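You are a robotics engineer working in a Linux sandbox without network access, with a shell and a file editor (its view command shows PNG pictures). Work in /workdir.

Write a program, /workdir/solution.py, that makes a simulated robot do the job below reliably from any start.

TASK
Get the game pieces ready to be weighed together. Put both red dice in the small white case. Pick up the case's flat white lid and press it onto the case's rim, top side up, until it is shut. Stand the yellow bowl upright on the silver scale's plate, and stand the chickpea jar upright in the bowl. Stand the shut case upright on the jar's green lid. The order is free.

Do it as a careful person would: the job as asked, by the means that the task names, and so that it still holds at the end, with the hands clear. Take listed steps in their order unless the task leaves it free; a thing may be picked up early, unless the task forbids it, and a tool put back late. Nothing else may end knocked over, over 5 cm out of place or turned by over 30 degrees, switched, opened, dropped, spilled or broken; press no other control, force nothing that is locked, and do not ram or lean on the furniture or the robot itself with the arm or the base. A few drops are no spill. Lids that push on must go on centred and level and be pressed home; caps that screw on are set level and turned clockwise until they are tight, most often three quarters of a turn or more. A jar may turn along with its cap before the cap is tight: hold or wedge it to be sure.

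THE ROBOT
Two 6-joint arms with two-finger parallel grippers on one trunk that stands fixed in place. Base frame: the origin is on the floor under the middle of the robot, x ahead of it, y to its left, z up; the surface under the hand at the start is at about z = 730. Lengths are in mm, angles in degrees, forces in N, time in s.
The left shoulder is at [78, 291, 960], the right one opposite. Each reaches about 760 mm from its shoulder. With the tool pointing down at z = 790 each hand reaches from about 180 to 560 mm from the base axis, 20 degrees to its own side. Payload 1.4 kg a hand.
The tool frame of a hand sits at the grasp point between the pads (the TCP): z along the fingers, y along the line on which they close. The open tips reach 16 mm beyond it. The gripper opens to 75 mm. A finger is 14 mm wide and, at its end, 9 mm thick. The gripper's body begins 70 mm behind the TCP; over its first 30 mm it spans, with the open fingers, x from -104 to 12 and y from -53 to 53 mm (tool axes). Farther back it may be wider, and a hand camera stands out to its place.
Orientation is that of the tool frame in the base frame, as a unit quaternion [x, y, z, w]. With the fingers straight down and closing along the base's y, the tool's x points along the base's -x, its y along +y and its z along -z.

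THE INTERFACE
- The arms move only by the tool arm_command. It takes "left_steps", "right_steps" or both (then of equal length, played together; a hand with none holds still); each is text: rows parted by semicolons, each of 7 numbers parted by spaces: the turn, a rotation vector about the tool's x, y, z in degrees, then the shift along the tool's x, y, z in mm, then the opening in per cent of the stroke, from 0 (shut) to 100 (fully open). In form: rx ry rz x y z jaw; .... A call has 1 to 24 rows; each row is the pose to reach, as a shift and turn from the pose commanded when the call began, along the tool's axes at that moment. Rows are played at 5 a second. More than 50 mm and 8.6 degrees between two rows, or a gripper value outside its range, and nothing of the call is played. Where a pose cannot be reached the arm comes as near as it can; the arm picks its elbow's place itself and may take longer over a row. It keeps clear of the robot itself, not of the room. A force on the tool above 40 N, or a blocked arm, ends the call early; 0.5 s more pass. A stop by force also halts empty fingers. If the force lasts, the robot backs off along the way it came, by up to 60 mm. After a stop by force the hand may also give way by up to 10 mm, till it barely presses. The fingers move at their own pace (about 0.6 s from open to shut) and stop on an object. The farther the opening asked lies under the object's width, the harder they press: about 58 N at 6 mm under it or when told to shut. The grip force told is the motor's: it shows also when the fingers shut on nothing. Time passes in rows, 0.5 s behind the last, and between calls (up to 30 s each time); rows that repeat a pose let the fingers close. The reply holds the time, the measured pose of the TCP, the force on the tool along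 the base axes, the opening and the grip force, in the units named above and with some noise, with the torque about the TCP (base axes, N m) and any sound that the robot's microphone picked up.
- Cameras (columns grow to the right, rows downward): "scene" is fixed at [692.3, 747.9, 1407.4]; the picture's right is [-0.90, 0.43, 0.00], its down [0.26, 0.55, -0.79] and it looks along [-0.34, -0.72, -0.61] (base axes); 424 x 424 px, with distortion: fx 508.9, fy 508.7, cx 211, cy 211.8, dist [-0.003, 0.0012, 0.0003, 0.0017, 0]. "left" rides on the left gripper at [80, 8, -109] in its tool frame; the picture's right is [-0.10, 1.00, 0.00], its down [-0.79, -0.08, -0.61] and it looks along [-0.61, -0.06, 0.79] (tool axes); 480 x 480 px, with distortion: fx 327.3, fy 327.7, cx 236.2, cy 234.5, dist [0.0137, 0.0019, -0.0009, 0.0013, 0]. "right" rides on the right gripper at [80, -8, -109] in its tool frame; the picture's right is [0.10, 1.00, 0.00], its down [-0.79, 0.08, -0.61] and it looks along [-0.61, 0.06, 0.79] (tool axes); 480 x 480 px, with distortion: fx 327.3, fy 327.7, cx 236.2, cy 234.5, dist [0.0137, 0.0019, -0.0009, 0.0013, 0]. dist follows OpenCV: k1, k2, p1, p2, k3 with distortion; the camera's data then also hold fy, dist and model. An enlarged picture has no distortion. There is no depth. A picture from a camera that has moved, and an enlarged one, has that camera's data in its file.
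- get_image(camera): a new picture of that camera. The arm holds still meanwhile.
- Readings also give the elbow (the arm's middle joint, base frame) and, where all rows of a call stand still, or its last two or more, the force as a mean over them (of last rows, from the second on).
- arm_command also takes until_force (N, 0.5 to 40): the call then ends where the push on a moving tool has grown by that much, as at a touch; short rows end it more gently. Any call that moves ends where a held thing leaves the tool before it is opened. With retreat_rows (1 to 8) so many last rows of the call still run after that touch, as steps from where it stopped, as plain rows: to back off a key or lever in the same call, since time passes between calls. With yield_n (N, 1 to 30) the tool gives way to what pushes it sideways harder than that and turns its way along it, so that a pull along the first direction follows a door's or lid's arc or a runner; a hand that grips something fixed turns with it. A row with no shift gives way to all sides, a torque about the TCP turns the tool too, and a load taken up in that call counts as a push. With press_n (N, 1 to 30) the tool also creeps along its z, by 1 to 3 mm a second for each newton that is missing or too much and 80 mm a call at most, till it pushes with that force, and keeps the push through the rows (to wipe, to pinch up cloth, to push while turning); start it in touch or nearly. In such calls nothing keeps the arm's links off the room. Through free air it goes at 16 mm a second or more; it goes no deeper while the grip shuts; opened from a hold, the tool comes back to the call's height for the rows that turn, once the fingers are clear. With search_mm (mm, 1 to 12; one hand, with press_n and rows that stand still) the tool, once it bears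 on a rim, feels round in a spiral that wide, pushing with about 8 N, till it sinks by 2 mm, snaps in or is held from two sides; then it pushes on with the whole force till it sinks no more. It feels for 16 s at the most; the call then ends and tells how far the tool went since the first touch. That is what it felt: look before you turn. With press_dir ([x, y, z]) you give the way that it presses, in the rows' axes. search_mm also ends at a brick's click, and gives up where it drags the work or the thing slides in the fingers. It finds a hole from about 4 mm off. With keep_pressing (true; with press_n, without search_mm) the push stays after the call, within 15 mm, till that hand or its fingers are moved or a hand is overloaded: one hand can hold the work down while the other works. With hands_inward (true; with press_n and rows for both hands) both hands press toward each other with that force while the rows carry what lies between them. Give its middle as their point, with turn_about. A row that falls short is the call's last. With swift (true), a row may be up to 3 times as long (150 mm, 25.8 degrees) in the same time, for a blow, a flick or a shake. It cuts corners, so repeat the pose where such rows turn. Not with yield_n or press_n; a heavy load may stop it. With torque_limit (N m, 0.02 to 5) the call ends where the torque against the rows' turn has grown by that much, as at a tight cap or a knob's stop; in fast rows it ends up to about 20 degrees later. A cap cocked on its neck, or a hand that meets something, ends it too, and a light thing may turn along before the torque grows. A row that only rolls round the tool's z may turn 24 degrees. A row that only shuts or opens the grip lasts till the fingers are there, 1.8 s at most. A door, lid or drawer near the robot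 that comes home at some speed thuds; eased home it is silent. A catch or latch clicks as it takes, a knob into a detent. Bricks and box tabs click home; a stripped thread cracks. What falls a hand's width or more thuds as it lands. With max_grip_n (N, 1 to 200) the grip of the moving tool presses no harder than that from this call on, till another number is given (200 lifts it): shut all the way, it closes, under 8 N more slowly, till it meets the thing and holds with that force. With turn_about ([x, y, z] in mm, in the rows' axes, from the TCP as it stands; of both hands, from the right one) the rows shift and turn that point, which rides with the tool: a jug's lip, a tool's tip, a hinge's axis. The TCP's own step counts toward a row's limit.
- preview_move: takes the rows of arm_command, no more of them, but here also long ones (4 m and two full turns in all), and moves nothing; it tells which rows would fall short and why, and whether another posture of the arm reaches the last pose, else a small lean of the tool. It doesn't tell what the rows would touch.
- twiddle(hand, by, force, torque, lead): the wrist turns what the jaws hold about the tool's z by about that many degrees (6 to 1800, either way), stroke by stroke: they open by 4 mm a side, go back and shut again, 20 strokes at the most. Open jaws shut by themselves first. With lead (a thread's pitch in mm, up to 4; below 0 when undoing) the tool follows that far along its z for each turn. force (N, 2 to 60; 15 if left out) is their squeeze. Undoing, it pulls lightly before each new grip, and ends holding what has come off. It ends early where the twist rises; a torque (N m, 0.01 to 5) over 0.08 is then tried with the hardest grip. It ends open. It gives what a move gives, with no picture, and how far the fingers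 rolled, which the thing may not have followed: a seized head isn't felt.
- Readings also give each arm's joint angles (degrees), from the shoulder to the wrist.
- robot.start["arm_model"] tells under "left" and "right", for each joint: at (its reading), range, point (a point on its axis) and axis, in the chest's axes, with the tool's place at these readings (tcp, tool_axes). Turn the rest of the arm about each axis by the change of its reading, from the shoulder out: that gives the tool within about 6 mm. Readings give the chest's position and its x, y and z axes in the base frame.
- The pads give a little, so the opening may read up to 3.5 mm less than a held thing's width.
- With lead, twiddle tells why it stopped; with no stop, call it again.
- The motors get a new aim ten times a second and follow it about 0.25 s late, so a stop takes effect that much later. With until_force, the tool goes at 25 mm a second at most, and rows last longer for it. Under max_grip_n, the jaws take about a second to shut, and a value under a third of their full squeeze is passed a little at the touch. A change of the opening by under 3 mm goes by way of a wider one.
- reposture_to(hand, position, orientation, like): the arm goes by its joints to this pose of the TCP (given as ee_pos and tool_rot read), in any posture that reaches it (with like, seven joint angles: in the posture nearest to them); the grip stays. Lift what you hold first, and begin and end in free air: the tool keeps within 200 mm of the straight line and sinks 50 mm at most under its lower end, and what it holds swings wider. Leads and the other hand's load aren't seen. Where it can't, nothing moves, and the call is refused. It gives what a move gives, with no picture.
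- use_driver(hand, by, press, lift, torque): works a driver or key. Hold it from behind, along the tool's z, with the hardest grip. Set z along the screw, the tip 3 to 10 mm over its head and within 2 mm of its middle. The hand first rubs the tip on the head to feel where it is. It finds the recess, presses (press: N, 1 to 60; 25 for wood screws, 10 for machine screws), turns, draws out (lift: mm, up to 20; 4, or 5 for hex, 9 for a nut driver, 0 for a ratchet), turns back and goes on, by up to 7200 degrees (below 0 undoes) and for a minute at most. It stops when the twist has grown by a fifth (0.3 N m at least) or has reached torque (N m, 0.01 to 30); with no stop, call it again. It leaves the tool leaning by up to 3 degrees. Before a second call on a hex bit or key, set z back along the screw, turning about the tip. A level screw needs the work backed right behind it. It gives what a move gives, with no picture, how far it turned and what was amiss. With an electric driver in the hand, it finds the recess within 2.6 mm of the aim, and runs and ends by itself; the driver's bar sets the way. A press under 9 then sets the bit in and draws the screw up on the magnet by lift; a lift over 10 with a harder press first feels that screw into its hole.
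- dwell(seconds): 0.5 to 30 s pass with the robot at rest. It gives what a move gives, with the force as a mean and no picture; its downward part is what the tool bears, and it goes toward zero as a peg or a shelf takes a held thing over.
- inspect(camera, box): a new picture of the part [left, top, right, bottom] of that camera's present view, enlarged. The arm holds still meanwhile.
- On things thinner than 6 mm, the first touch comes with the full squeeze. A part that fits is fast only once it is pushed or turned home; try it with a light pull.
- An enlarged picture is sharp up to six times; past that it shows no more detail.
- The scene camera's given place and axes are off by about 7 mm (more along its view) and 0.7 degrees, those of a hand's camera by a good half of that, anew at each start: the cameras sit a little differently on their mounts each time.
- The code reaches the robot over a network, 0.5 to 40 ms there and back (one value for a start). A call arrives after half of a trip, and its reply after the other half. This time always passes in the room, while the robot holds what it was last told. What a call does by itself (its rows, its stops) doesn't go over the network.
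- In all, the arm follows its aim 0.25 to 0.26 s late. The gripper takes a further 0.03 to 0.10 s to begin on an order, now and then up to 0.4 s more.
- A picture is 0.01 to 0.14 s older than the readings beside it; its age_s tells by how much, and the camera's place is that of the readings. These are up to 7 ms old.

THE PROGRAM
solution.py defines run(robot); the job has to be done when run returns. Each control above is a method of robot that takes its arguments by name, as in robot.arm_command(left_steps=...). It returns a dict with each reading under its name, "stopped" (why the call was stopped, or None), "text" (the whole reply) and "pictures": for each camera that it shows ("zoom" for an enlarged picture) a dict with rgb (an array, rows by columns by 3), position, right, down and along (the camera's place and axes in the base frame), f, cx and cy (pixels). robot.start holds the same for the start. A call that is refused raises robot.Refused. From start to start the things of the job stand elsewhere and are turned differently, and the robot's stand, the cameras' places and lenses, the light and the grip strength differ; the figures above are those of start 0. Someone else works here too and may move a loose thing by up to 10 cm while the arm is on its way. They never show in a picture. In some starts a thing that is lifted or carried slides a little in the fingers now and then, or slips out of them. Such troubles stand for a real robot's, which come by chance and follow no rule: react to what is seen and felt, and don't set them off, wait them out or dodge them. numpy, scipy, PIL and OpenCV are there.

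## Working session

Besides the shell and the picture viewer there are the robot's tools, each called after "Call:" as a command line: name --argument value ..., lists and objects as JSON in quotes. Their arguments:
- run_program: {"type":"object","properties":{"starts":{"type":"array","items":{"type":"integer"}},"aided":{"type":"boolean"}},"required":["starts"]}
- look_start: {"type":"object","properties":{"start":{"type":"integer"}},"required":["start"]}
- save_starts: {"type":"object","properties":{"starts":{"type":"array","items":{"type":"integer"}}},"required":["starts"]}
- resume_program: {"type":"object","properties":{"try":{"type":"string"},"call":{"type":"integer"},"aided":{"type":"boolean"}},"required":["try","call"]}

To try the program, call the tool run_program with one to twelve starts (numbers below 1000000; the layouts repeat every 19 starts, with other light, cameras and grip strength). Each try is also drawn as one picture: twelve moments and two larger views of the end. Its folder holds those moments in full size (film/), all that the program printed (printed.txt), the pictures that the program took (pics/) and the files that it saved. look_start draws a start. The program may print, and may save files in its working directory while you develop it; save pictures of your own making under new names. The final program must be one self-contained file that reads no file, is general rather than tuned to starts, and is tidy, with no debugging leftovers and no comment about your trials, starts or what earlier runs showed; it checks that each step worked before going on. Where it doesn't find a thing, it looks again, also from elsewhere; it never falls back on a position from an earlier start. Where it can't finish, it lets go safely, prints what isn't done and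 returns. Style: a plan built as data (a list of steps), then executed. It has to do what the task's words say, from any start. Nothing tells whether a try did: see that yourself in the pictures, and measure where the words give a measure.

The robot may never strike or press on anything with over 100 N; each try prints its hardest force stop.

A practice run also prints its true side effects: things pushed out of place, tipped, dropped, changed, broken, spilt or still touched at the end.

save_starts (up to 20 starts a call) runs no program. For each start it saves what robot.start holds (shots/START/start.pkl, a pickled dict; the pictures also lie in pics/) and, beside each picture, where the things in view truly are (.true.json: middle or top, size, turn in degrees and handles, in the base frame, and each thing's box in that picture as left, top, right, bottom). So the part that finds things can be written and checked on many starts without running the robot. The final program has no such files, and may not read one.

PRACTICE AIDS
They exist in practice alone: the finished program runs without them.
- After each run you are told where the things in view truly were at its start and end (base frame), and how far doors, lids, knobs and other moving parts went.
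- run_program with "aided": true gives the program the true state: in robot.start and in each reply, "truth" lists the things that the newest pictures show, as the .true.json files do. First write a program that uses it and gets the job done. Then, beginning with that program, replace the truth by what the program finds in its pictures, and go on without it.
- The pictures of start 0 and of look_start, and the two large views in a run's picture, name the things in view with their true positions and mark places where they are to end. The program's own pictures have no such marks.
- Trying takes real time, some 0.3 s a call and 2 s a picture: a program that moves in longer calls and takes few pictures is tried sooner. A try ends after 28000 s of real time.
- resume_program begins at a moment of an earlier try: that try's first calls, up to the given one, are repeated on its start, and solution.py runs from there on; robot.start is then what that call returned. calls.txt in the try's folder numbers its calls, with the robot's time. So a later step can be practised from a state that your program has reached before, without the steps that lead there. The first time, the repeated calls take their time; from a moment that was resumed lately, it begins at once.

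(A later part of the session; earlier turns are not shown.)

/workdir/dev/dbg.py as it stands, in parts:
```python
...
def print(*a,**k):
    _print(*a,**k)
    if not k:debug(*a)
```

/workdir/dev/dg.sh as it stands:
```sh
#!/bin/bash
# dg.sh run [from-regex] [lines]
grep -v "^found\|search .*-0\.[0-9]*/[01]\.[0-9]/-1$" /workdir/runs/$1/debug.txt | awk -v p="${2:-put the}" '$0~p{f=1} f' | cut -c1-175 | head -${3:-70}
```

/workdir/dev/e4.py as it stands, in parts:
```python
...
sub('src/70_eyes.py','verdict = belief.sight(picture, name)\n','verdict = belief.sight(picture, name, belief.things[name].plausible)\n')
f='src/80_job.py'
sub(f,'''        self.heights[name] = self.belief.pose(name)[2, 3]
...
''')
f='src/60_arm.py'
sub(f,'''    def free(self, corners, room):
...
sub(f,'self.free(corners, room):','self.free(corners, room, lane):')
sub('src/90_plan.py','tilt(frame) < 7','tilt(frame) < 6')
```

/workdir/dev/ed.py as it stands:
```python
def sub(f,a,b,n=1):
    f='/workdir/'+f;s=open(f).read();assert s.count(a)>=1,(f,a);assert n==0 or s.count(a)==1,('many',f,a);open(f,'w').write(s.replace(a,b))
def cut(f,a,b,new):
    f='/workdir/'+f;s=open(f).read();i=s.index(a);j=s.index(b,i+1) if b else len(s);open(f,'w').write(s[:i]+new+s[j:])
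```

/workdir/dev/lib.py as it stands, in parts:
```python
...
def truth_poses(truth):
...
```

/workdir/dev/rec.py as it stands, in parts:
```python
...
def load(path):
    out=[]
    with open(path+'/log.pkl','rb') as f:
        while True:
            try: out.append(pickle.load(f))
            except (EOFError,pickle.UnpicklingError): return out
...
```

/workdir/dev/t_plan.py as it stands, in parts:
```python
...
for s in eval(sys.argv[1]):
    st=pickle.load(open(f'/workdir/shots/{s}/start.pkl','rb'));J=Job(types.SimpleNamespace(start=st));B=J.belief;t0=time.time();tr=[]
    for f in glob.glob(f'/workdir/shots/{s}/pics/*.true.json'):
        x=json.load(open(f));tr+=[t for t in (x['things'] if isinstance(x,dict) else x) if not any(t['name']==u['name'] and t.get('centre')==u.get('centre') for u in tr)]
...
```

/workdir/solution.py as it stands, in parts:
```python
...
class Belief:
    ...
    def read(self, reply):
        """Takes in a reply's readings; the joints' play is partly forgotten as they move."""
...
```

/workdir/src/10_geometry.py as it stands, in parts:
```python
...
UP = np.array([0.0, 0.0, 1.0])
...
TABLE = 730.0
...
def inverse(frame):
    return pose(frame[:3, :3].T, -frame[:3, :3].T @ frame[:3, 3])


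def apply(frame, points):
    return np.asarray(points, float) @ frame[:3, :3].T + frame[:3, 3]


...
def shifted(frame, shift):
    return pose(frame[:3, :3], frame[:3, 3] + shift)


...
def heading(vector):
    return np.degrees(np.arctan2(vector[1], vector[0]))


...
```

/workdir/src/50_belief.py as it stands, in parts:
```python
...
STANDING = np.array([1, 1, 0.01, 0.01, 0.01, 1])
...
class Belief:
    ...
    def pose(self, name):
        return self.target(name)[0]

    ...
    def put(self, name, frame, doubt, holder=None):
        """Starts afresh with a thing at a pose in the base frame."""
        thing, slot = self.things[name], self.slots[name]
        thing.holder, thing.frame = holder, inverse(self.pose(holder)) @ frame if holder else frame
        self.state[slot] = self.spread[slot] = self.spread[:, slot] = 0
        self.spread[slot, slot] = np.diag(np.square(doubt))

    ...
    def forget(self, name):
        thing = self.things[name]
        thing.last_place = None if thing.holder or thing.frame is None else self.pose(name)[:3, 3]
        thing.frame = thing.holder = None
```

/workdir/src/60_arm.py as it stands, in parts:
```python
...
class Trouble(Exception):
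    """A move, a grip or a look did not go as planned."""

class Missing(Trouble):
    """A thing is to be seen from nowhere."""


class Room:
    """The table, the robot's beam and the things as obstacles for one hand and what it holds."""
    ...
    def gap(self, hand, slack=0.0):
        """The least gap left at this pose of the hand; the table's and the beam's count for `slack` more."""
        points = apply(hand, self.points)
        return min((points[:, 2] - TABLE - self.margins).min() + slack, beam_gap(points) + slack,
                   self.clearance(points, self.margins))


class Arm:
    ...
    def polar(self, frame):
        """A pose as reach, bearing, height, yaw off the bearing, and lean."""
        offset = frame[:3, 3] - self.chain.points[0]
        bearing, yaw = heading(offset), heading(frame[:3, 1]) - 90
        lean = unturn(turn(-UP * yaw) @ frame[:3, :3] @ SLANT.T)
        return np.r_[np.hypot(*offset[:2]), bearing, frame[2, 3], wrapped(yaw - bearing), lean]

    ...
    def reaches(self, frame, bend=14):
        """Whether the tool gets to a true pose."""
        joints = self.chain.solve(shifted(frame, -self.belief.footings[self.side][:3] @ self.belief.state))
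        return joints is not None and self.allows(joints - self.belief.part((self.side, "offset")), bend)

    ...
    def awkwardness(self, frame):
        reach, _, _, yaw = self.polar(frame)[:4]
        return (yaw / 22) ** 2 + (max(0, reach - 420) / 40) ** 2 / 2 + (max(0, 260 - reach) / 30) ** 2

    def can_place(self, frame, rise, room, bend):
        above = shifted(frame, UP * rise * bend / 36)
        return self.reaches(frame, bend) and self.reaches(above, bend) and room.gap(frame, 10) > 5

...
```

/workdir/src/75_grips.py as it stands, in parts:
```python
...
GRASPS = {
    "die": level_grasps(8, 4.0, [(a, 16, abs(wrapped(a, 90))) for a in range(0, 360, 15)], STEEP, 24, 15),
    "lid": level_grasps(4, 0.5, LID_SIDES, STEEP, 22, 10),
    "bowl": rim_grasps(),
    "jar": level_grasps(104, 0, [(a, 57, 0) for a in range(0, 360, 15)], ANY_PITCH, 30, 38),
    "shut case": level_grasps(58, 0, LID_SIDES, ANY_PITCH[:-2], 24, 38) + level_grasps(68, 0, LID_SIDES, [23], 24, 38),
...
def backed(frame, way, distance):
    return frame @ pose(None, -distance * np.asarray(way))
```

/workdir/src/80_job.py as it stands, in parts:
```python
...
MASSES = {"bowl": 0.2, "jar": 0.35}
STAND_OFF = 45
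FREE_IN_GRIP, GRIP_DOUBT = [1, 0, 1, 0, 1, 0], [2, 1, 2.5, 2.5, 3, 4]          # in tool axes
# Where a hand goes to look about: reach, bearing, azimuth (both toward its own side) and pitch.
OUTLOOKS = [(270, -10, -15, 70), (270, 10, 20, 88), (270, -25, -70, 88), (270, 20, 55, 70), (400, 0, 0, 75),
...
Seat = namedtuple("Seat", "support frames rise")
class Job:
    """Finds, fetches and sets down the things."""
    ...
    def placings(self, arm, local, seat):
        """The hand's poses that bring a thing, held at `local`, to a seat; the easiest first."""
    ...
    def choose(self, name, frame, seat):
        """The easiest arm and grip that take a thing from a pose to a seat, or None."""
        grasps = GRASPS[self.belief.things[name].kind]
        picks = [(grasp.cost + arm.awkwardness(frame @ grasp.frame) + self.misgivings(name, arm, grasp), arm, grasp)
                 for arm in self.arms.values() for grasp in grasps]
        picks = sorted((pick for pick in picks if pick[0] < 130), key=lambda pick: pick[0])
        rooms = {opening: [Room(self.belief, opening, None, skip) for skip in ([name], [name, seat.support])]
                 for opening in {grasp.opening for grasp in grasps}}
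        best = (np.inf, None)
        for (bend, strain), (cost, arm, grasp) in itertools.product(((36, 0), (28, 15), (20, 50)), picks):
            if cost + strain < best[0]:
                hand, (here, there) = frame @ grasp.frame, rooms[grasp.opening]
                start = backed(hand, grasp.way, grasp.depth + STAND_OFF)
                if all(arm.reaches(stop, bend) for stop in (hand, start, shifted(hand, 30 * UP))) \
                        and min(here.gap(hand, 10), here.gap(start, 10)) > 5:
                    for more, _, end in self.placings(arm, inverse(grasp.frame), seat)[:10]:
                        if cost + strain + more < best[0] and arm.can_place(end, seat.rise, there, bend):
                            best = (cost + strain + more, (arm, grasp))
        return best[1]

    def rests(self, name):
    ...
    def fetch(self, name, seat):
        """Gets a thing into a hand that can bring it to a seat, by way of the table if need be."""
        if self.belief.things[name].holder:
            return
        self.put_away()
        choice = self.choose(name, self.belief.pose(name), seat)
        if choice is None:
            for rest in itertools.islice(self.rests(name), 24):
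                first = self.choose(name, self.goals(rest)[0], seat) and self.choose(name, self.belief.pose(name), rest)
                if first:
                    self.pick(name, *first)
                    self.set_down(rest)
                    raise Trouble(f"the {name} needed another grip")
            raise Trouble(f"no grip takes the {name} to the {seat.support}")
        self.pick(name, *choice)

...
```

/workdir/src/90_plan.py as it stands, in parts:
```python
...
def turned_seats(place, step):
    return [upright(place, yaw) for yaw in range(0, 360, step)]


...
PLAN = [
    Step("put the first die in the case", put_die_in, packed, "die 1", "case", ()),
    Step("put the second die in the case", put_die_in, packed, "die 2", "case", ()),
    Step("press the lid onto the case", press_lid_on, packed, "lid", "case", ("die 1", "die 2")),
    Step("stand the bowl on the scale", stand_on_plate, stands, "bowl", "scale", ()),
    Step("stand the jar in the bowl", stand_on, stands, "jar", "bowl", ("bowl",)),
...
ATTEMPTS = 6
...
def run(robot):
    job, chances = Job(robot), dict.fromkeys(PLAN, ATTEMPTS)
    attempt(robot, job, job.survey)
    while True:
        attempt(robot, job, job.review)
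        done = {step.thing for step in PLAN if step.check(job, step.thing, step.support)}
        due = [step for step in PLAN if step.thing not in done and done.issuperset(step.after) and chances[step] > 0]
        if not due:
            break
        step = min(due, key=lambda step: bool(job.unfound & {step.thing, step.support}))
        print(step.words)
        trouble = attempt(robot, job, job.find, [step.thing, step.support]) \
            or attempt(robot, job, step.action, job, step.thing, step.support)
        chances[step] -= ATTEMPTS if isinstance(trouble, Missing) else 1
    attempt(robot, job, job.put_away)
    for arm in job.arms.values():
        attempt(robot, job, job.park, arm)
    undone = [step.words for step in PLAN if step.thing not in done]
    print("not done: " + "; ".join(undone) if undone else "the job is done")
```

```bash
cd /workdir; cat src/30_vision.py; cat dev/dbg.py dev/build.py
```

```text
# ---------------------------------------------------------------- edges in pictures

# Points along one edge: on the thing, in the picture, and the outward normal there.
Trace = namedtuple("Trace", "edge points pixels normals")
Screen = namedtuple("Screen", "frame planes shrink")
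Fit = namedtuple("Fit", "frame information quality count")


class Picture:
    def __init__(self, camera, data):
        self.camera, self.rgb, self.size = camera, data["rgb"], data["rgb"].shape[0]
        self.focus = np.array([data["f"], data.get("fy", data["f"])])
        self.centre = np.array([data["cx"], data["cy"]])
        self.lens = np.array(data.get("dist", np.zeros(5)))
        axes = np.column_stack([data["right"], data["down"], data["along"]])
        self.given = pose(Rotation.from_matrix(axes).as_matrix(), data["position"])
        self.cache = {}

    def project(self, points):
        flat = points[..., :2] / np.maximum(points[..., 2:], 5)
        if self.lens.any():
            k1, k2, p1, p2 = self.lens[:4]
            x, y = flat[..., 0], flat[..., 1]
            r = np.minimum(x * x + y * y, 2)
            gain = 1 + k1 * r + k2 * r * r
            flat = np.stack([x * gain + 2 * p1 * x * y + p2 * (r + 2 * x * x),
                             y * gain + p1 * (r + 2 * y * y) + 2 * p2 * x * y], -1)
        return flat * self.focus + self.centre

    def rays(self, pixels):
        flat = (np.asarray(pixels, float) - self.centre) / self.focus
        return np.concatenate([flat, np.ones_like(flat[..., :1])], -1)

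    def channel(self, colour, blur=0.8):
        if (colour, blur) not in self.cache:
            r, g, b = cv2.split(cv2.GaussianBlur(self.rgb.astype(np.float32), (0, 0), blur))
            total = r + g + b + 40
            if colour == "grey":
                image = np.sqrt(total / 100)
            elif colour == "dark red":
                image = self.channel("red", blur) - 0.3 * self.channel("grey", blur)
            else:
                excess = {"red": r - np.maximum(g, b), "yellow": np.minimum(r, g) - b,
                          "green": g - (r + b) / 2}[colour]
                image = 2 * excess / total
            self.cache[colour, blur] = image
        return self.cache[colour, blur]

    def slopes(self, colour, blur):
        """The colour's gradient, softly limited to length one, as two flat arrays."""
        if (colour, blur, "slopes") not in self.cache:
            image = self.channel(colour, blur)
            x, y = (cv2.Sobel(image, cv2.CV_32F, a, 1 - a) * (blur / 4) for a in (1, 0))
            size = np.hypot(x, y) + (0.025 if colour == "grey" else 0.06)
            x, y = x / size, y / size
            for part in (x, y):
                part[[0, -1]] = part[:, [0, -1]] = 0
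            self.cache[colour, blur, "slopes"] = x.ravel(), y.ravel()
        return self.cache[colour, blur, "slopes"]

    def agreement(self, trace, pixels, blur):
        """How well the gradient at these pixels suits the trace's edge, from -1 to 1."""
        x, y = self.slopes(trace.edge.colour, blur)
        whole = np.clip(np.rint(pixels).astype(np.int32), 0, self.size - 1)
        at = whole[..., 1] * self.size + whole[..., 0]
        x, y, (nx, ny) = x[at], y[at], trace.normals.T.astype(np.float32)
        across = x * nx + y * ny
        across = -trace.edge.sign * across if abs(trace.edge.sign) == 1 else np.abs(across)
        return across - np.abs(x * ny - y * nx)

    def offsets(self, trace, reach, blur):
        """How far along each normal the nearest clear edge lies, and its weight."""
        span = int(np.ceil(reach)) + 1
        steps = np.arange(-span - 3, span + 4, dtype=float)
        along = trace.normals[:, ::-1] * [1, -1]
        grid = trace.pixels[:, None] + steps[:, None] * trace.normals[:, None]
        image, value = self.channel(trace.edge.colour, blur), 0
        for side in (-1.5, 0, 1.5):
            where = (grid + side * along[:, None]).astype(np.float32)
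            value = value + cv2.remap(image, where, None, cv2.INTER_LINEAR,
                                      borderMode=cv2.BORDER_REPLICATE) / 3
        if trace.edge.sign == 2:
            step = (value[:, :-6] + value[:, 6:]) / 2 - value[:, 3:-3]
        else:
            step = value[:, 2:-4] - value[:, 4:-2]
            step = step * trace.edge.sign if trace.edge.sign else np.abs(step)
        steps, middle = steps[4:-4], step[:, 1:-1]
        peak = (middle >= step[:, :-2]) & (middle > step[:, 2:]) & (middle > 0.011)
        merit = np.where(peak, np.sqrt(np.abs(middle)) * np.exp(-0.8 * (steps / reach) ** 2), 0)
        rows, best = np.arange(len(merit)), merit.argmax(1)
        before, top, after = (step[rows, best + k] for k in range(3))
        found = merit.max(1) > 0
        fine = np.where(found, 0.5 * (before - after) / np.minimum(before - 2 * top + after, -1e-9), 0)
        return steps[best] + fine, np.where(found, np.abs(top) / (np.abs(top) + 0.03), 0)


def traces_of(picture, shape, frame, screens=(), count=90, border=4):
    """The visible edges of a shape at a pose in the camera's axes, and their share of all."""
    eye, traces, total = inverse(frame)[:3, 3], [], 0
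    screens = [(inverse(s.frame)[:3, 3], inverse(s.frame) @ frame, s) for s in screens]
    for edge in shape.edges:
        corners = edge.points
        seen = apply(frame, corners)
        level = edge.kind in ("face", "brow")
        if seen[:, 2].min() < 15 or level and eye[2] - corners[0, 2] < 0.15 * norm(eye - corners[0]):
            continue
        flat = picture.project(seen)
        a = cv2.convexHull(flat.astype(np.float32), returnPoints=False).ravel() \
            if edge.kind == "solid" else np.arange(len(corners))
        b = np.roll(a, -1)
        outward = np.sign((flat[a, 0] * flat[b, 1] - flat[b, 0] * flat[a, 1]).sum())
        if edge.kind == "line":
            a, b = a[:-1], b[:-1]
        run = flat[b] - flat[a]
        length = np.hypot(*run.T) + 1e-9
        ends = np.r_[0, np.cumsum(length)]
        number = int(np.clip(ends[-1] / 2.5, 8, count))
        spots = (np.arange(number) + 0.5) * ends[-1] / number
        piece = np.searchsorted(ends, spots) - 1
        part = ((spots - ends[piece]) / length[piece])[:, None]
        a, b = a[piece], b[piece]
        points = corners[a] * (1 - part) + corners[b] * part
        pixels = picture.project(apply(frame, points))
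        normals = outward * run[piece][:, ::-1] * [1, -1] / length[piece][:, None]
        keep = np.ones(number, bool)
        if edge.kind == "brow":
            side = (corners[b] - corners[a])[:, [1, 0]] * [1, -1]
            keep = (side * (eye - points)[:, :2]).sum(1) > 0.2 * norm(eye) * np.hypot(*side.T)
        elif edge.kind == "solid" and len(shape.hulls) > 1:
            beyond = points + 0.5 * (points - eye) * (edge.colour == "grey")
            for planes in shape.hulls:
                keep &= ~screened(planes, eye, beyond, 0.4)
        total += keep.sum()
        keep &= ((pixels > border) & (pixels < picture.size - 1 - border)).all(1)
        for screen_eye, into, screen in screens:
            if keep.any():
                keep &= ~screened(screen.planes, screen_eye, apply(into, points), screen.shrink)
        if keep.any():
            traces.append(Trace(edge, points[keep], pixels[keep], normals[keep]))
    return traces, sum(len(t.points) for t in traces) / max(total, 1)


def shift_scores(picture, traces, shifts, blur):
    """The traces' mean agreement with the picture at each of some shifts."""
    traces = [t for t in traces if t.edge.sign != 2] or traces
    total = sum(picture.agreement(t, t.pixels + shifts[:, None], blur).sum(1) for t in traces)
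    return total / sum(len(t.points) for t in traces)


def best_shift(picture, shape, frame, spread, screens):
    """Slides the outline over the part of the picture that `spread` allows; gives a twist."""
    middle = apply(frame, UP * shape.height / 2)
    depth, zoom = middle[2], picture.focus[0] / middle[2]
    moves = zoom * np.array([[1, 0, -middle[0] / depth], [0, 1, -middle[1] / depth]])
    moves = moves @ lever(middle - frame[:3, 3])[:3]
    window = moves @ spread @ moves.T + np.eye(2) * 0.5
    reach = np.minimum(3.5 * np.sqrt(np.diag(window)), 170)
    rest = spread - spread @ moves.T @ np.linalg.solve(window, moves @ spread)
    size = max(shape.radius, shape.height / 2) * zoom
    warp = size * np.sqrt(rest[2, 2] / depth ** 2 + np.radians(1) ** 2 * np.trace(rest[3:, 3:]) / 2)
    blur = min((1.0, 1.6, 2.5, 4.0), key=lambda b: abs(b - max(0.6 * warp, reach.max() / 40)))
    traces = traces_of(picture, shape, frame, screens, 36, -reach.max() / 2)[0]
    if reach.max() < 3.5 or not traces:
        return np.zeros(6), reach.max()
    axes = [np.arange(-(r // blur), r // blur + 1) * blur for r in reach]
    shifts = np.stack(np.meshgrid(*axes), -1).reshape(-1, 2)
    strain = (shifts @ np.linalg.inv(window) * shifts).sum(1)
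    shifts, strain = shifts[strain < 14], strain[strain < 14]
    shift = shifts[np.argmax(shift_scores(picture, traces, shifts, blur) - 0.008 * strain)]
    return spread @ moves.T @ np.linalg.solve(window, shift), min(max(2 * warp, 1.5 * blur), 18)


def fit_shape(picture, shape, frame, spread, screens=()):
    """Fits a shape to the picture's edges, from a pose in camera axes with covariance `spread`."""
    twist, reach = best_shift(picture, shape, frame, spread, screens)
    prior = np.linalg.inv(spread + np.eye(6) * 1e-4)
    zoom = picture.focus[0] / frame[2, 3]
    noise, finest = np.hypot(0.4, 0.2 * zoom), max(2.0, 0.8 * zoom)
    stages = [r for r in (18, 12, 8, 8, 5.5, 5.5, 4, 3) if finest < r <= max(reach * 1.3, 4)]
    for reach in stages + [finest] * 3:
        current = nudged(frame, twist)
        traces = traces_of(picture, shape, current, screens)[0]
        if not traces:
            return None
        measured = [picture.offsets(t, reach, 0.8 if reach < 7 else 1.6) for t in traces]
        offset, weight = (np.concatenate(column) for column in zip(*measured))
        seen = apply(current, np.vstack([t.points for t in traces]))
        normal = np.vstack([t.normals for t in traces]) * picture.focus / seen[:, 2:]
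        slope = np.c_[normal, -(normal * seen[:, :2]).sum(1) / seen[:, 2]]
        rows = np.c_[slope, np.radians(np.cross(seen - current[:3, 3], slope))]
        step = np.zeros(6)
        for _ in range(4):
            miss = offset - rows @ step
            trust = weight / (1 + (miss / (0.45 * reach)) ** 2) ** 2 / (3 * noise ** 2 + 0.1 * reach ** 2)
            information = rows.T @ (rows * trust[:, None])
            step = np.linalg.solve(information + prior, rows.T @ (trust * offset) - prior @ twist)
        twist = twist + step
    straight = np.concatenate([
        picture.agreement(t, t.pixels + t.normals * (o - 1.5 * (t.edge.sign == 2))[:, None], 1.0) > 0.03
        for t, (o, _) in zip(traces, measured)])
    good = (weight > 0) & straight & (np.abs(miss) < 0.55 * finest)
    free = np.linalg.solve(information + 1e-3 * prior, rows.T @ (trust * miss))
    return Fit(nudged(frame, twist + free), information, good.mean(), int(good.sum()))


def ground(picture, camera, pixel, height):
    """Where a pixel's ray meets a level, if that is anywhere near the robot's reach."""
    ray = camera[:3, :3] @ picture.rays(pixel)
    if ray[2] > -0.15:
        return None
    place = camera[:3, 3] + ray * (height - camera[2, 3]) / ray[2]
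    return place if 0 < place[0] < 1050 and abs(place[1]) < 850 else None


def red_spots(picture, camera, height):
    """The places of red patches of a die's size on a level surface, the reddest first."""
    redness, found = picture.channel("red"), []
    count, labels, stats, middles = cv2.connectedComponentsWithStats(
        cv2.morphologyEx((redness > 0.2).astype(np.uint8), cv2.MORPH_CLOSE, np.ones((3, 3), np.uint8)))
    for label in range(1, count):
        place = ground(picture, camera, middles[label], height + 8)
        if place is not None:
            side = 16 * picture.focus[0] / apply(inverse(camera), place)[2]
            peak = redness[labels == label].max()
            if 0.2 < stats[label, cv2.CC_STAT_AREA] / side ** 2 < 3 and peak > 0.3:
                found.append((peak, upright(place - 8 * UP, 0)))
    return [frame for _, frame in sorted(found, key=lambda f: -f[0])[:5]]


def candidates(picture, shape, camera, height, screens):
    """The likeliest upright poses of a shape on a level surface, anywhere in a picture."""
    view, found, cell = inverse(camera), [], 60
    for u in range(cell // 2, picture.size + cell // 2, cell):
        for v in range(cell // 2, picture.size + cell // 2, cell):
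            middle = ground(picture, camera, [u, v], height + shape.height / 2)
            if middle is None:
                continue
            size = shape.radius * picture.focus[0] / apply(view, middle)[2]
            blur = 1.0 if size < 20 else 1.6 if size < 35 else 2.5 if size < 60 else 4.0
            span = np.arange(-cell / 2, cell / 2, max(blur, 1.5))
            shifts = np.stack(np.meshgrid(span, span), -1).reshape(-1, 2)
            best = (0.0, None, 0)
            for yaw in np.arange(0, shape.period or 1, 15):
                frame = view @ upright(middle - UP * shape.height / 2, yaw)
                traces = traces_of(picture, shape, frame, (), 28, -cell)[0]
                if traces:
                    scores = shift_scores(picture, traces, shifts, blur)
                    best = max(best, (scores.max(), shifts[scores.argmax()], yaw), key=lambda b: b[0])
            middle = None if best[1] is None else ground(picture, camera, best[1] + [u, v], height + shape.height / 2)
            if middle is not None:
                found.append((best[0], upright(middle - UP * shape.height / 2, best[2])))
    fits, loose = [], both(view[:3, :3]) @ np.diag([6, 6, 4, 1, 1, 7])
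    for _, frame in sorted(found, key=lambda f: -f[0])[:14]:
        fit = fit_shape(picture, shape, view @ frame, loose @ loose.T, screens)
        if fit and fit.quality > 0.4 and traces_of(picture, shape, view @ frame, screens)[1] > 0.4:
            fits.append((fit.quality, frame))
    result = []
    for _, frame in sorted(fits, key=lambda f: -f[0]):
        if all(norm(twist_between(frame, other)) > 15 for other in result):
            result.append(frame)
    return result[:3]
class Debug:
    robot=None;notes=[];last=(None,0,-1);quiet=False;lines=None
    def __call__(s,*a):
        if s.quiet:return
        if s.lines is None:s.lines=open('debug.txt','w')
        print(*a,file=s.lines,flush=True)
    def note(s,name,v):
        if v is not None:
            f,sh,st=s.last;s.notes.append(f"{name}{'+' if v else '-'}{f.quality if f else 0:.2f}/{sh:.1f}/{st:.0f}")
    def flush(s,p):
        s(f"   #{s.robot.count-1 if s.robot else 0} {p.camera[0]}",' '.join(s.notes));s.notes=[]
    def heard(s,r):
        if r.get('heard'):s('  HEARD',r['heard'])
    def stale(s):
        R=s.robot
        if R is None or 'truth' not in R.start:return
        B=R.belief;key={'die':'dice','lid':'small case lid','case':'small case','jar':'chickpea jar','bowl':'bowl','scale':'kitchen scale'}
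        tr=R._r.get_image(camera='scene')['truth']
        for n in B.known():
            c=[t for t in tr if t['name']==key[n.split()[0]]]
            if c:
                t=min(c,key=lambda t:norm(B.pose(n)[:2,3]-t['centre'][:2]));e=B.pose(n)[:2,3]-t['centre'][:2]
                if (norm(e)>25 and (len(c)==2 or 'die' not in n)) or t['tilt']>8 and 'die' not in n:s('   STALE',n,t['centre'],t['tilt'],e)
    def truth(s,*names):
        R=s.robot
        if R is None or 'truth' not in R.start:return
        B=R.belief;key={'die':'dice','lid':'small case lid','case':'small case','jar':'chickpea jar','bowl':'bowl','scale':'kitchen scale'}
        tr=R._r.get_image(camera='scene')['truth'];out=[]
        for n in names:
            for t in tr:
                if t['name']==key[n.split()[0]]:
                    e=''
                    if n in B.known():
                        f=B.pose(n);h={'jar':54,'case':35.3,'lid':5}.get(n,B.things[n].shape.height/2);e=apply(f,UP*h)-t['centre']
                        if norm(e)>40 and 'die' in n:continue
                        e=f"err {e.round(1)}"
                    out.append(f"{n} {[int(v) for v in t['centre']]} yaw {t['yaw']:.0f} tilt {t['tilt']} {e}")
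        s('   TRUTH',' | '.join(out))
debug=Debug()
_print=print
def print(*a,**k):
    _print(*a,**k)
    if not k:debug(*a)
import glob,sys,re
# usage: build.py [extra.py]  -> dev build with logging; build.py final -> plain
src='\n\n'.join(open(f).read().strip('\n')+'\n' for f in sorted(glob.glob('/workdir/src/*.py')))
if sys.argv[1:]==['final']:
    src=re.sub(r'(?m)^ *debug[(.].*\n','',src)
else:
    src+='\n\n'+open('/workdir/dev/rec.py').read()+open('/workdir/dev/dbg.py').read()+'\nnp.set_printoptions(precision=1,suppress=True,linewidth=170)\n'
    for f in sys.argv[1:]: src+='\n'+open(f).read()
    src+='\n_run=run\ndef run(robot):\n    R=Rec(robot);init=Belief.__init__;debug.robot=R\n    def hook(self,*a): init(self,*a);R.belief=self\n    Belief.__init__=hook\n    _run(R)\n'
open('/workdir/solution.py','w').write(src)
```

```bash
cd /workdir/dev; cat lib.py | head -40; cat > t_11.py <<'E'
from lib import *
import time,json,types
s=int(sys.argv[1]);name=sys.argv[2]
st=pickle.load(open(f'/workdir/shots/{s}/start.pkl','rb'));J=Job(types.SimpleNamespace(start=st));B=J.belief;tr=[]
for f in glob.glob(f'/workdir/shots/{s}/pics/*.true.json'):
    x=json.load(open(f));tr+=[t for t in (x['things'] if isinstance(x,dict) else x) if not any(t['name']==u['name'] and t.get('centre')==u.get('centre') for u in tr)]
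for n,f in truth_poses(tr).items():B.put(n,f,STANDING);print(n,f[:3,3],round(heading(f[:3,0])))
B.forget('die 1');B.forget('die 2')
seat=Seat('case',turned_seats(UP*65,180),50);frame=B.pose(name)
for arm in J.arms.values():
  for g in GRASPS[name]:
    hand=frame@g.frame;c=g.cost+arm.awkwardness(hand)
    if c>130:continue
    here,there=[Room(B,g.opening,None,k) for k in ([name],[name,'case'])]
    start=backed(hand,g.way,g.depth+45)
    r=[arm.reaches(x,20) for x in (hand,start,shifted(hand,30*UP))]
    if not all(r):continue
    pl=J.placings(arm,inverse(g.frame),seat)
    print(arm.side[0],round(c),arm.polar(hand)[[0,3,5]],g.width,'gap',round(here.gap(hand,10),1),round(here.gap(start,10),1),'tab',round((apply(hand,here.points)[:,2]-TABLE-here.margins).min()+10,1),[(round(m),arm.reaches(e,20),round(there.gap(e,10))) for m,_,e in pl])
E
python3 t_11.py 11 lid
```

```text
import glob,sys,os
sys.path.insert(0,'/workdir/dev')
for f in sorted(glob.glob('/workdir/src/*.py')): exec(compile(open(f).read(),f,'exec'))
exec(open('/workdir/dev/dbg.py').read().split('_print=')[0]);debug.quiet=True
from rec import load,pic
import pickle
np.set_printoptions(precision=2,suppress=True,linewidth=170)
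NAMES={'small case':'case','small case lid':'lid','bowl':'bowl','chickpea jar lid':'jar','dice':'die','kitchen scale pan':'scale'}
ALL={'bowl':'bowl','jar':'jar','scale':'scale','die 1':'die','die 2':'die','case':'case','lid':'lid'}
def truth_poses(truth):
    out={}
    for t in truth:
        if t['name'] in NAMES:
            n=NAMES[t['name']];p=np.array(t.get('centre',t.get('top')),float);R=turn([0,0,t['yaw']]);p[2]=730
            if n=='scale':p=p-R@[0,17.5,0]
            if n=='die':n='die 2' if 'die 1' in out else 'die 1'
            out[n]=pose(R,p)
    return out
def decoded(r): return {**r,'pictures':{c:pic(p) for c,p in r['pictures'].items()}}
def overlay(B,P,names=None):
    im=P.rgb[:,:,::-1].copy()
    for n in names or [n for n,t in B.things.items() if t.frame is not None]:
        sh=open_fingers(B.openings[n]) if n in SIDES else B.things[n].shape
        fr=inverse(B.camera(P.camera)[0])@B.pose(n)
        for t in traces_of(P,sh,fr,B.screens(P.camera,n),60)[0]:
            for u in t.pixels: cv2.circle(im,(int(u[0]*16),int(u[1]*16)),10,(255,0,255),-1,cv2.LINE_AA,4)
    return im
def montage(ims,cols=4,size=400,path='/workdir/pics/m.png'):
    ims=[cv2.resize(i,(size,size),interpolation=cv2.INTER_AREA) for i in ims]
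    while len(ims)%cols: ims.append(ims[0]*0)
    cv2.imwrite(path,np.vstack([np.hstack(ims[i:i+cols]) for i in range(0,len(ims),cols)]))

def pictures_of(run):
    L=load('/workdir/runs/'+run);st=decoded(L[0][2]);return st,[(n,k,r) for n,k,r,_ in L[1:] if r['pictures']]
def restore(st,entry):
    n,k,r=entry;b=r['belief'];B=Belief(st,{n:t[0] for n,t in b['things'].items()})
    for key in ('state','spread'):setattr(B,key,b[key].copy())
    for key in ('joints','readings','openings','payloads'):setattr(B,key,dict(b[key]))
    for n,(kind,frame,holder) in b['things'].items():B.things[n].frame=frame;B.things[n].holder=holder
    return B,Picture(k['camera'],pic(list(r['pictures'].values())[0]))
die 1 [ 413. -124.  730.] 162
case [ 363. -148.  730.] -40
die 2 [340. -25. 730.] -100
bowl [ 415. -385.  730.] -93
scale [ 635.63 -170.63  730.  ] -135
jar [473.  93. 730.] -125
lid [503.  -8. 730.] -135
l 20 [535.03 -10.29  14.  ] 55 gap -10.1 12.1 tab 10.5 [(16, False, 76), (28, False, 76)]
l 24 [533.83 -10.31   6.  ] 55 gap -10.1 -0.1 tab 10.5 [(16, np.True_, 76), (28, False, 76)]
l 28 [532.75 -10.33  -2.  ] 55 gap -17.4 -11.5 tab 10.5 [(16, np.True_, 76), (28, False, 76)]
l 32 [531.8  -10.35 -10.  ] 55 gap -21.7 -17.5 tab 10.5 [(16, np.True_, 76), (28, False, 76)]
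r 12 [526.08  11.72  14.  ] 39 gap -0.0 21.5 tab 10.5 [(9, np.True_, 76), (27, False, 76)]
r 16 [524.89  11.74   6.  ] 39 gap 0.7 29.9 tab 10.5 [(9, np.True_, 76), (27, False, 76)]
r 20 [523.81  11.77  -2.  ] 39 gap 2.1 20.4 tab 10.5 [(9, np.True_, 71), (27, False, 76)]
r 24 [522.87  11.79 -10.  ] 39 gap -3.4 -3.6 tab 10.5 [(10, np.True_, 65), (27, False, 76)]
r 33 [529.74 -78.88  14.  ] 55 gap -10.1 12.1 tab 10.5 [(1, np.True_, 76), (51, False, 76)]
r 37 [529.51 -79.01   6.  ] 55 gap -10.1 -0.1 tab 10.5 [(1, np.True_, 76), (51, False, 76)]
r 41 [529.3  -79.13  -2.  ] 55 gap -17.4 -11.5 tab 10.5 [(1, np.True_, 76), (51, False, 76)]
r 45 [529.12 -79.23 -10.  ] 55 gap -21.7 -17.5 tab 10.5 [(1, np.True_, 76), (51, False, 76)]
r 48 [530.01 101.27  60.  ] 55 gap -37.4 -26.6 tab 10.5 [(1, False, 76), (51, False, 76)]
r 43 [530.35 101.45  50.  ] 55 gap -35.8 -15.7 tab 10.5 [(1, np.True_, 76), (51, False, 76)]
r 38 [530.71 101.64  40.  ] 55 gap -36.7 -13.8 tab 10.5 [(1, np.True_, 76), (51, False, 76)]
r 33 [531.07 101.83  30.  ] 55 gap -29.4 -0.2 tab 10.5 [(1, np.True_, 76), (51, False, 76)]
```

```bash
cd /workdir/dev; ./dg.sh 015_start11 "press the lid" 40; ls ../shots/11/pics; cat t_near.py | head -30
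```

```text
press the lid onto the case
pick lid right [520.4  33.3 748.6  12.    0.   -2.   -0. ]
   #39 r jar+0.85/0.3/3 lid+0.67/1.0/2
   #40 r lid+0.76/1.0/2
   #41 r jar+0.88/0.3/1 lid+0.58/1.0/0
   #42 r lid+0.73/1.0/2
  at grasp [-1.4 -1.3 -2.4 -0.2  0.2  0.2] [0.8 0.8 4.4]
   TRUTH lid [503, -8, 735] yaw -135 tilt 0 err [-2.5 -1.1 -0. ]
   bear 0 0.0 [0.8 0.8 4.4] []
   touch 2.9
  width 39.8
   #43 r jar+0.93/0.3/1 lid+0.76/0.9/0
   #44 r lid+0.61/0.9/1
   TRUTH lid [499, -8, 766] yaw -135 tilt 1 err [-1.9 -1.5  0.4]
   #45 r scale-0.44/0.9/-1 (again)-0.57/0.9/-1 bowl+0.76/0.9/1 lid+0.60/0.9/0 case+0.70/0.9/6
   #46 r case+0.89/0.9/4
   #47 r lid+0.55/0.9/0
   #48 r scale+0.59/0.9/13 bowl+0.73/0.9/1 lid+0.53/0.9/1 case+0.60/0.8/4
   #49 r case+0.71/0.8/2
   #50 r lid+0.54/0.9/0
   #51 s lid+0.75/0.4/6 case+0.53/0.7/1
   #52 r scale+0.52/0.9/7 bowl+0.70/0.9/2 lid+0.50/0.9/1 case+0.59/0.7/2
   #53 r case+0.65/0.7/3
   #54 r lid+0.52/0.9/1
   TRUTH case [363, -148, 765] yaw -40 tilt 0 err [-3.  -2.2  0.3] | lid [362, -148, 818] yaw 140 tilt 0 err [-2.6 -3.  -0.3]
   lower 7 [-0.4  0.3  1.1 -0.2  0.1  0.2] [ 0.  -0.1  2.6]
  HEARD snap
   bear 5 2.0 [-2.1 -3.2 10.7] ['snap']
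   TRUTH lid [363, -147, 800] yaw 140 tilt 0 err [-4.2 -3.3 -1.1] | case [363, -147, 765] yaw -39 tilt 0 err [-3.  -3.2  0.3]
   bear 0 0.0 [-2.1 -3.2 10.7] ['snap']
   TRUTH lid [363, -147, 800] yaw 140 tilt 0  | case [363, -147, 765] yaw -39 tilt 0 err [-3.  -3.2  0.3]
   #55 r scale+0.62/0.9/6 bowl+0.75/0.8/4 case+0.63/1.0/1
   #56 s scale+0.87/1.0/4 bowl+0.81/1.0/3 jar+0.85/1.0/3 case-0.41/1.0/-1 (again)-0.53/1.0/-1
   #57 s case+0.86/1.0/4
stand the bowl on the scale
pick bowl right [349.5 -24.1 780.6  -5.5  16.6  29.8   4.4]
   #58 r bowl+0.87/0.9/4
   #59 r bowl+0.83/0.9/1
  at grasp [-0.9  0.7 -1.1 -0.1  0.2  0.2] [ 0.5 -0.6  1.8]
   TRUTH bowl [415, -385, 758] yaw -93 tilt 0 err [-1.1 -2.5 -0. ]
000_left.json
000_left.png
000_left.true.json
000_right.json
000_right.png
000_right.true.json
000_scene.json
000_scene.png
000_scene.true.json
from lib import *
import types,collections
st=pickle.load(open('/workdir/shots/0/start.pkl','rb'));J=Job(types.SimpleNamespace(start=st));B=J.belief
# chain model against the readings
L=load('/workdir/runs/014_start8');C=Chain(decoded(L[0][2]),'right');E=[]
for n,k,r,_ in [l for l in L[1:] if 'right_joint angles' in l[2]]:
    E.append(twist_between(C.pose(np.array(r['right_joint angles'])[MOVING]),pose(Rotation.from_quat(r['right_tool_rot']).as_matrix(),r['right_ee_pos'])))
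print('model-vs-reading',np.mean(E,0),np.std(E,0))
room=Room(B,40)
def why(arm,f,bend):
    j=arm.chain.solve(f)
    if j is None:return 'far'
    if not bend<j[2]<160:return 'elbow'
    o=apply(f,HAND_OUTLINE)
    if beam_gap(o)-BEAM_MARGIN<bend/3:return 'beam'
    if np.linalg.norm(o-arm.chain.points[0],axis=1).min()-SHOULDER_RADIUS<bend/3:return 'shoulder'
    r=np.minimum(j-arm.chain.range[:,0],arm.chain.range[:,1]-j)
    if r.min()<bend/4:return f'j{r.argmin()}'
    if room.gap(f,10)<=5:return 'room'
    return 'ok'
for p in ((176,-141),(188,-56),(165,-200),(180,0)):
  for side in ('right',):
    for pitch in (110,120,125):
        row=[]
        for az in range(-45,76,15):
            g=level_grasps(8,4.0,[(az,16,0)],[pitch],24,15)[0];h=upright([*p,730],0)@g.frame
            row.append(why(J.arms[side],h,12)+'/'+why(J.arms[side],shifted(h,60*UP),12))
        print(p,side,pitch,row)
```

Call:
look_start --start 11

```text
time: 0.0
left_ee_pos: [270.3, 46.1, 999.8]
left_tool_rot: [0.001, 1.0, -0.002, 0.005]
left_ft_force: [-0.2, 0.7, 0.6]
left_torque: [-0.02, 0.0, 0.0]
left_gripper_width: 75.0
left_gripper_force: 0.0
left_joint angles: [45.1, 19.2, 0.0, 77.5, 82.7, 90.3, 45.0]
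left_elbow: [135.9, 225.4, 1210.6]
right_ee_pos: [304.1, -248.7, 998.4]
right_tool_rot: [0.001, 1.0, 0.001, -0.004]
right_ft_force: [0.0, -1.0, -0.1]
right_torque: [-0.01, 0.0, -0.03]
right_gripper_width: 75.0
right_gripper_force: 0.1
right_joint angles: [10.0, 5.0, 0.0, 95.3, 80.2, 89.8, 10.0]
right_elbow: [102.6, -294.2, 1224.3]
chest position: [-0.1, -0.0, 960.1]
chest axes: [[1.0, 0.0002, 0.0], [-0.0002, 1.0, 0.0], [0.0, 0.0, 1.0]]
pictures: runs/017_start11/pics/000_scene.png, runs/017_start11/pics/000_right.png, runs/017_start11/pics/000_left.png
```

View /workdir/runs/017_start11/pics/000_scene.png

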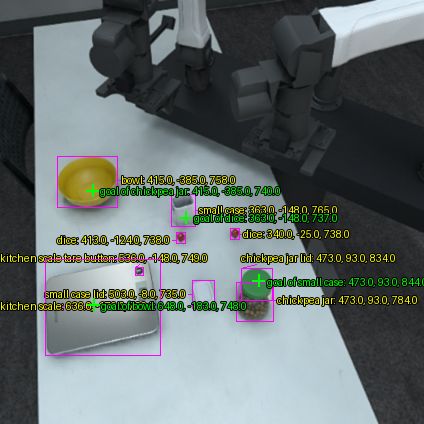

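```bash
cd /workdir/dev; cat > e5.py <<'E'
from ed import *
sub('src/80_job.py','''        for (bend, strain), (cost, arm, grasp) in itertools.product(((36, 0), (28, 15), (20, 50)), picks):
            if cost + strain < best[0]:
                hand, (here, there) = frame @ grasp.frame, rooms[grasp.opening]
                start = backed(hand, grasp.way, grasp.depth + STAND_OFF)
                if all(arm.reaches(stop, bend) for stop in (hand, start, shifted(hand, 30 * UP))) \\
                        and min(here.gap(hand, 10), here.gap(start, 10)) > 5:
                    for more, _, end in self.placings(arm, inverse(grasp.frame), seat)[:10]:
                        if cost + strain + more < best[0] and arm.can_place(end, seat.rise, there, bend):
                            best = (cost + strain + more, (arm, grasp))
        return best[1]
''','''        for (bend, strain), (cost, arm, grasp) in itertools.product(STRAINS, picks):
            cost += strain
            if cost < best[0]:
                hand, (here, there) = frame @ grasp.frame, rooms[grasp.opening]
                start = backed(hand, grasp.way, grasp.depth + STAND_OFF)
                if not all(arm.reaches(stop, bend) for stop in (hand, start, shifted(hand, 30 * UP))):
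                    continue
                gap = min(here.gap(hand, 10), here.gap(start, 10))
                cost += 6 * max(0, 6 - gap) if gap > -2 else np.inf
                for more, _, end in self.placings(arm, inverse(grasp.frame), seat)[:10] if cost < best[0] else ():
                    if cost + more < best[0] and arm.can_place(end, seat.rise, there, bend):
                        best = (cost + more, (arm, grasp))
        return best[1]
''')
sub('src/80_job.py','''STAND_OFF = 45
''','''STAND_OFF = 45
STRAINS = ((36, 0), (28, 15), (20, 50))          # the least bend of the elbow, and what so little costs
''')
sub('src/80_job.py','''raise Trouble(f"no grip takes''','''raise Blocked(f"no grip takes''')
sub('src/60_arm.py','''class Missing(Trouble):
''','''class Blocked(Trouble):
    """A step can't be done as things stand now."""


class Missing(Blocked):
''')
sub('src/90_plan.py','''    job, chances = Job(robot), dict.fromkeys(PLAN, ATTEMPTS)
''','''    job, queue, chances = Job(robot), list(PLAN), dict.fromkeys(PLAN, ATTEMPTS)
''')
sub('src/90_plan.py','''due = [step for step in PLAN if''','''due = [step for step in queue if''')
sub('src/90_plan.py','''        step = min(due, key=lambda step: bool(job.unfound & {step.thing, step.support}))
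''','''        step = min(due, key=lambda step: bool(job.unfound & {step.thing, step.support}))
''')
sub('src/90_plan.py','''        chances[step] -= ATTEMPTS if isinstance(trouble, Missing) else 1
''','''        chances[step] -= ATTEMPTS if isinstance(trouble, Missing) else 1
        if isinstance(trouble, Blocked):
            queue.sort(key=lambda other: other is step)
''')
E
python3 e5.py; python3 t_plan.py '[11,1,2,5,8]' & python3 t_plan.py '[14,15,16,17]'; wait; cat t_lay.py
```

```text
11 die 1:r p100 c5 394/-45>339/23 e89 | die 2:r p90 c0 391/36>337/24 e101 | lid:r p58 c16 524/12>336/-68 e122 | bowl:r p90 c0 364/6>542/-58 e47 | jar:r p50 c20 562/-4>592/-1 e65 | case:r p50 c28 332/24>592/4 e53 6
14 die 1:r p82 c4 452/-38>474/-5 e59 | die 2:l p58 c16 395/-3>449/-15 e107 | lid:r p58 c16 581/15>471/-5 e102 | bowl:r p60 c15 379/2>622/30 e42 | jar:r p29 c30 696/-7>652/4 e74 | case:r p35 c28 468/-5>653/4 e55 8
1 die 1:r p90 c0 441/27>364/-32 e93 | die 2:r p82 c4 503/-5>363/-32 e103 | lid:r p90 c0 467/50>364/-32 e94 | bowl:r p75 c8 481/0>592/57 e36 | jar:l p35 c28 350/19>660/-1 e60 | case:r p35 c28 358/-32>641/5 e62 7
15 die 1:l p58 c16 418/3>470/14 e101 | die 2:l p82 c4 482/40>474/14 e59 | lid:l p82 c12 504/-28>474/14 e61 | bowl:r p60 c15 411/3>631/32 e33 | jar:l p29 c30 482/5>692/3 e53 | case:r p35 c28 426/22>664/2 e48 9
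2 die 1:r p90 c0 365/-51>357/-26 e95 | die 2:r p90 c0 415/-38>357/-26 e95 | lid:l p90 c8 453/-9>442/-20 e61 | bowl:r p90 c0 396/-4>500/27 e44 | jar:r p60 c15 588/1>528/-2 e74 | case:r p60 c15 353/-26>528/-2 e62 4
16 die 1:r p110 c25 305/-17>340/1 e73 | die 2:r p90 c0 429/29>336/16 e101 | lid:r p74 c8 516/3>334/16 e121 | bowl:r p90 c0 384/-12>514/-38 e45 | jar:r p42 c24 659/-2>550/2 e95 | case:r p50 c20 330/17>551/-3 e73 5
5 die 1:r p66 c12 373/14>455/-14 e95 | die 2:r p82 c4 365/23>457/-14 e68 | lid:r p90 c0 479/51>458/-14 e50 | bowl:r p60 c15 531/-25>619/-31 e45 | jar:l p35 c28 458/-5>665/3 e57 | case:r p35 c28 451/-14>651/5 e56 6
8 die 1:r p100 c5 193/55>341/-15 e87 | die 2:r p100 c5 305/-35>341/-15 e87 | lid:r p90 c0 445/-3>340/-15 e101 | bowl:r p90 c0 316/-2>457/8 e56 | jar:r p50 c20 621/7>465/1 e110 | case:r p70 c10 337/-15>468/-4 e68 1
17 die 1:l p82 c4 477/-24>399/-17 e91 | die 2:l p90 c0 369/6>400/-17 e79 | lid:l p90 c0 487/67>400/-17 e80 | bowl:r p75 c8 311/-8>591/50 e32 | jar:l p29 c30 551/-6>688/-4 e55 | case:r p42 c24 452/75>636/3 e47 6
from lib import *
import json
for s in range(19):
    tr=[]
    for f in glob.glob(f'/workdir/shots/{s}/pics/*.true.json'):
        x=json.load(open(f));tr+=[t for t in (x['things'] if isinstance(x,dict) else x) if not any(t['name']==u['name'] and t.get('centre')==u.get('centre') for u in tr)]
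    P=truth_poses(tr);m=apply(P['scale'],PLATE_MIDDLE)
    r=[norm(m[:2]-[60,y]) for y in (300,-300)]
    print(s,f"pan {m[0]:.0f},{m[1]:.0f} y{heading(P['scale'][:3,0]):.0f} rL{r[0]:.0f} rR{r[1]:.0f} |",' '.join(f"{n[0]}{n[-1] if 'die' in n else ''} {P[n][0,3]:.0f},{P[n][1,3]:.0f}"+(f"/{heading(P[n][:3,0]):.0f}" if n in('case','lid') else '') for n in ('bowl','jar','case','lid','die 1','die 2') if n in P))
st=pickle.load(open('/workdir/shots/0/start.pkl','rb'));C=Chain(st,'left');print(C.range,C.home,C.points,C.wrist,C.tool)
```

```bash
cd /workdir; python3 dev/build.py; python3 -c "import ast;ast.parse(open('solution.py').read())"
```

```text
(no output)
```

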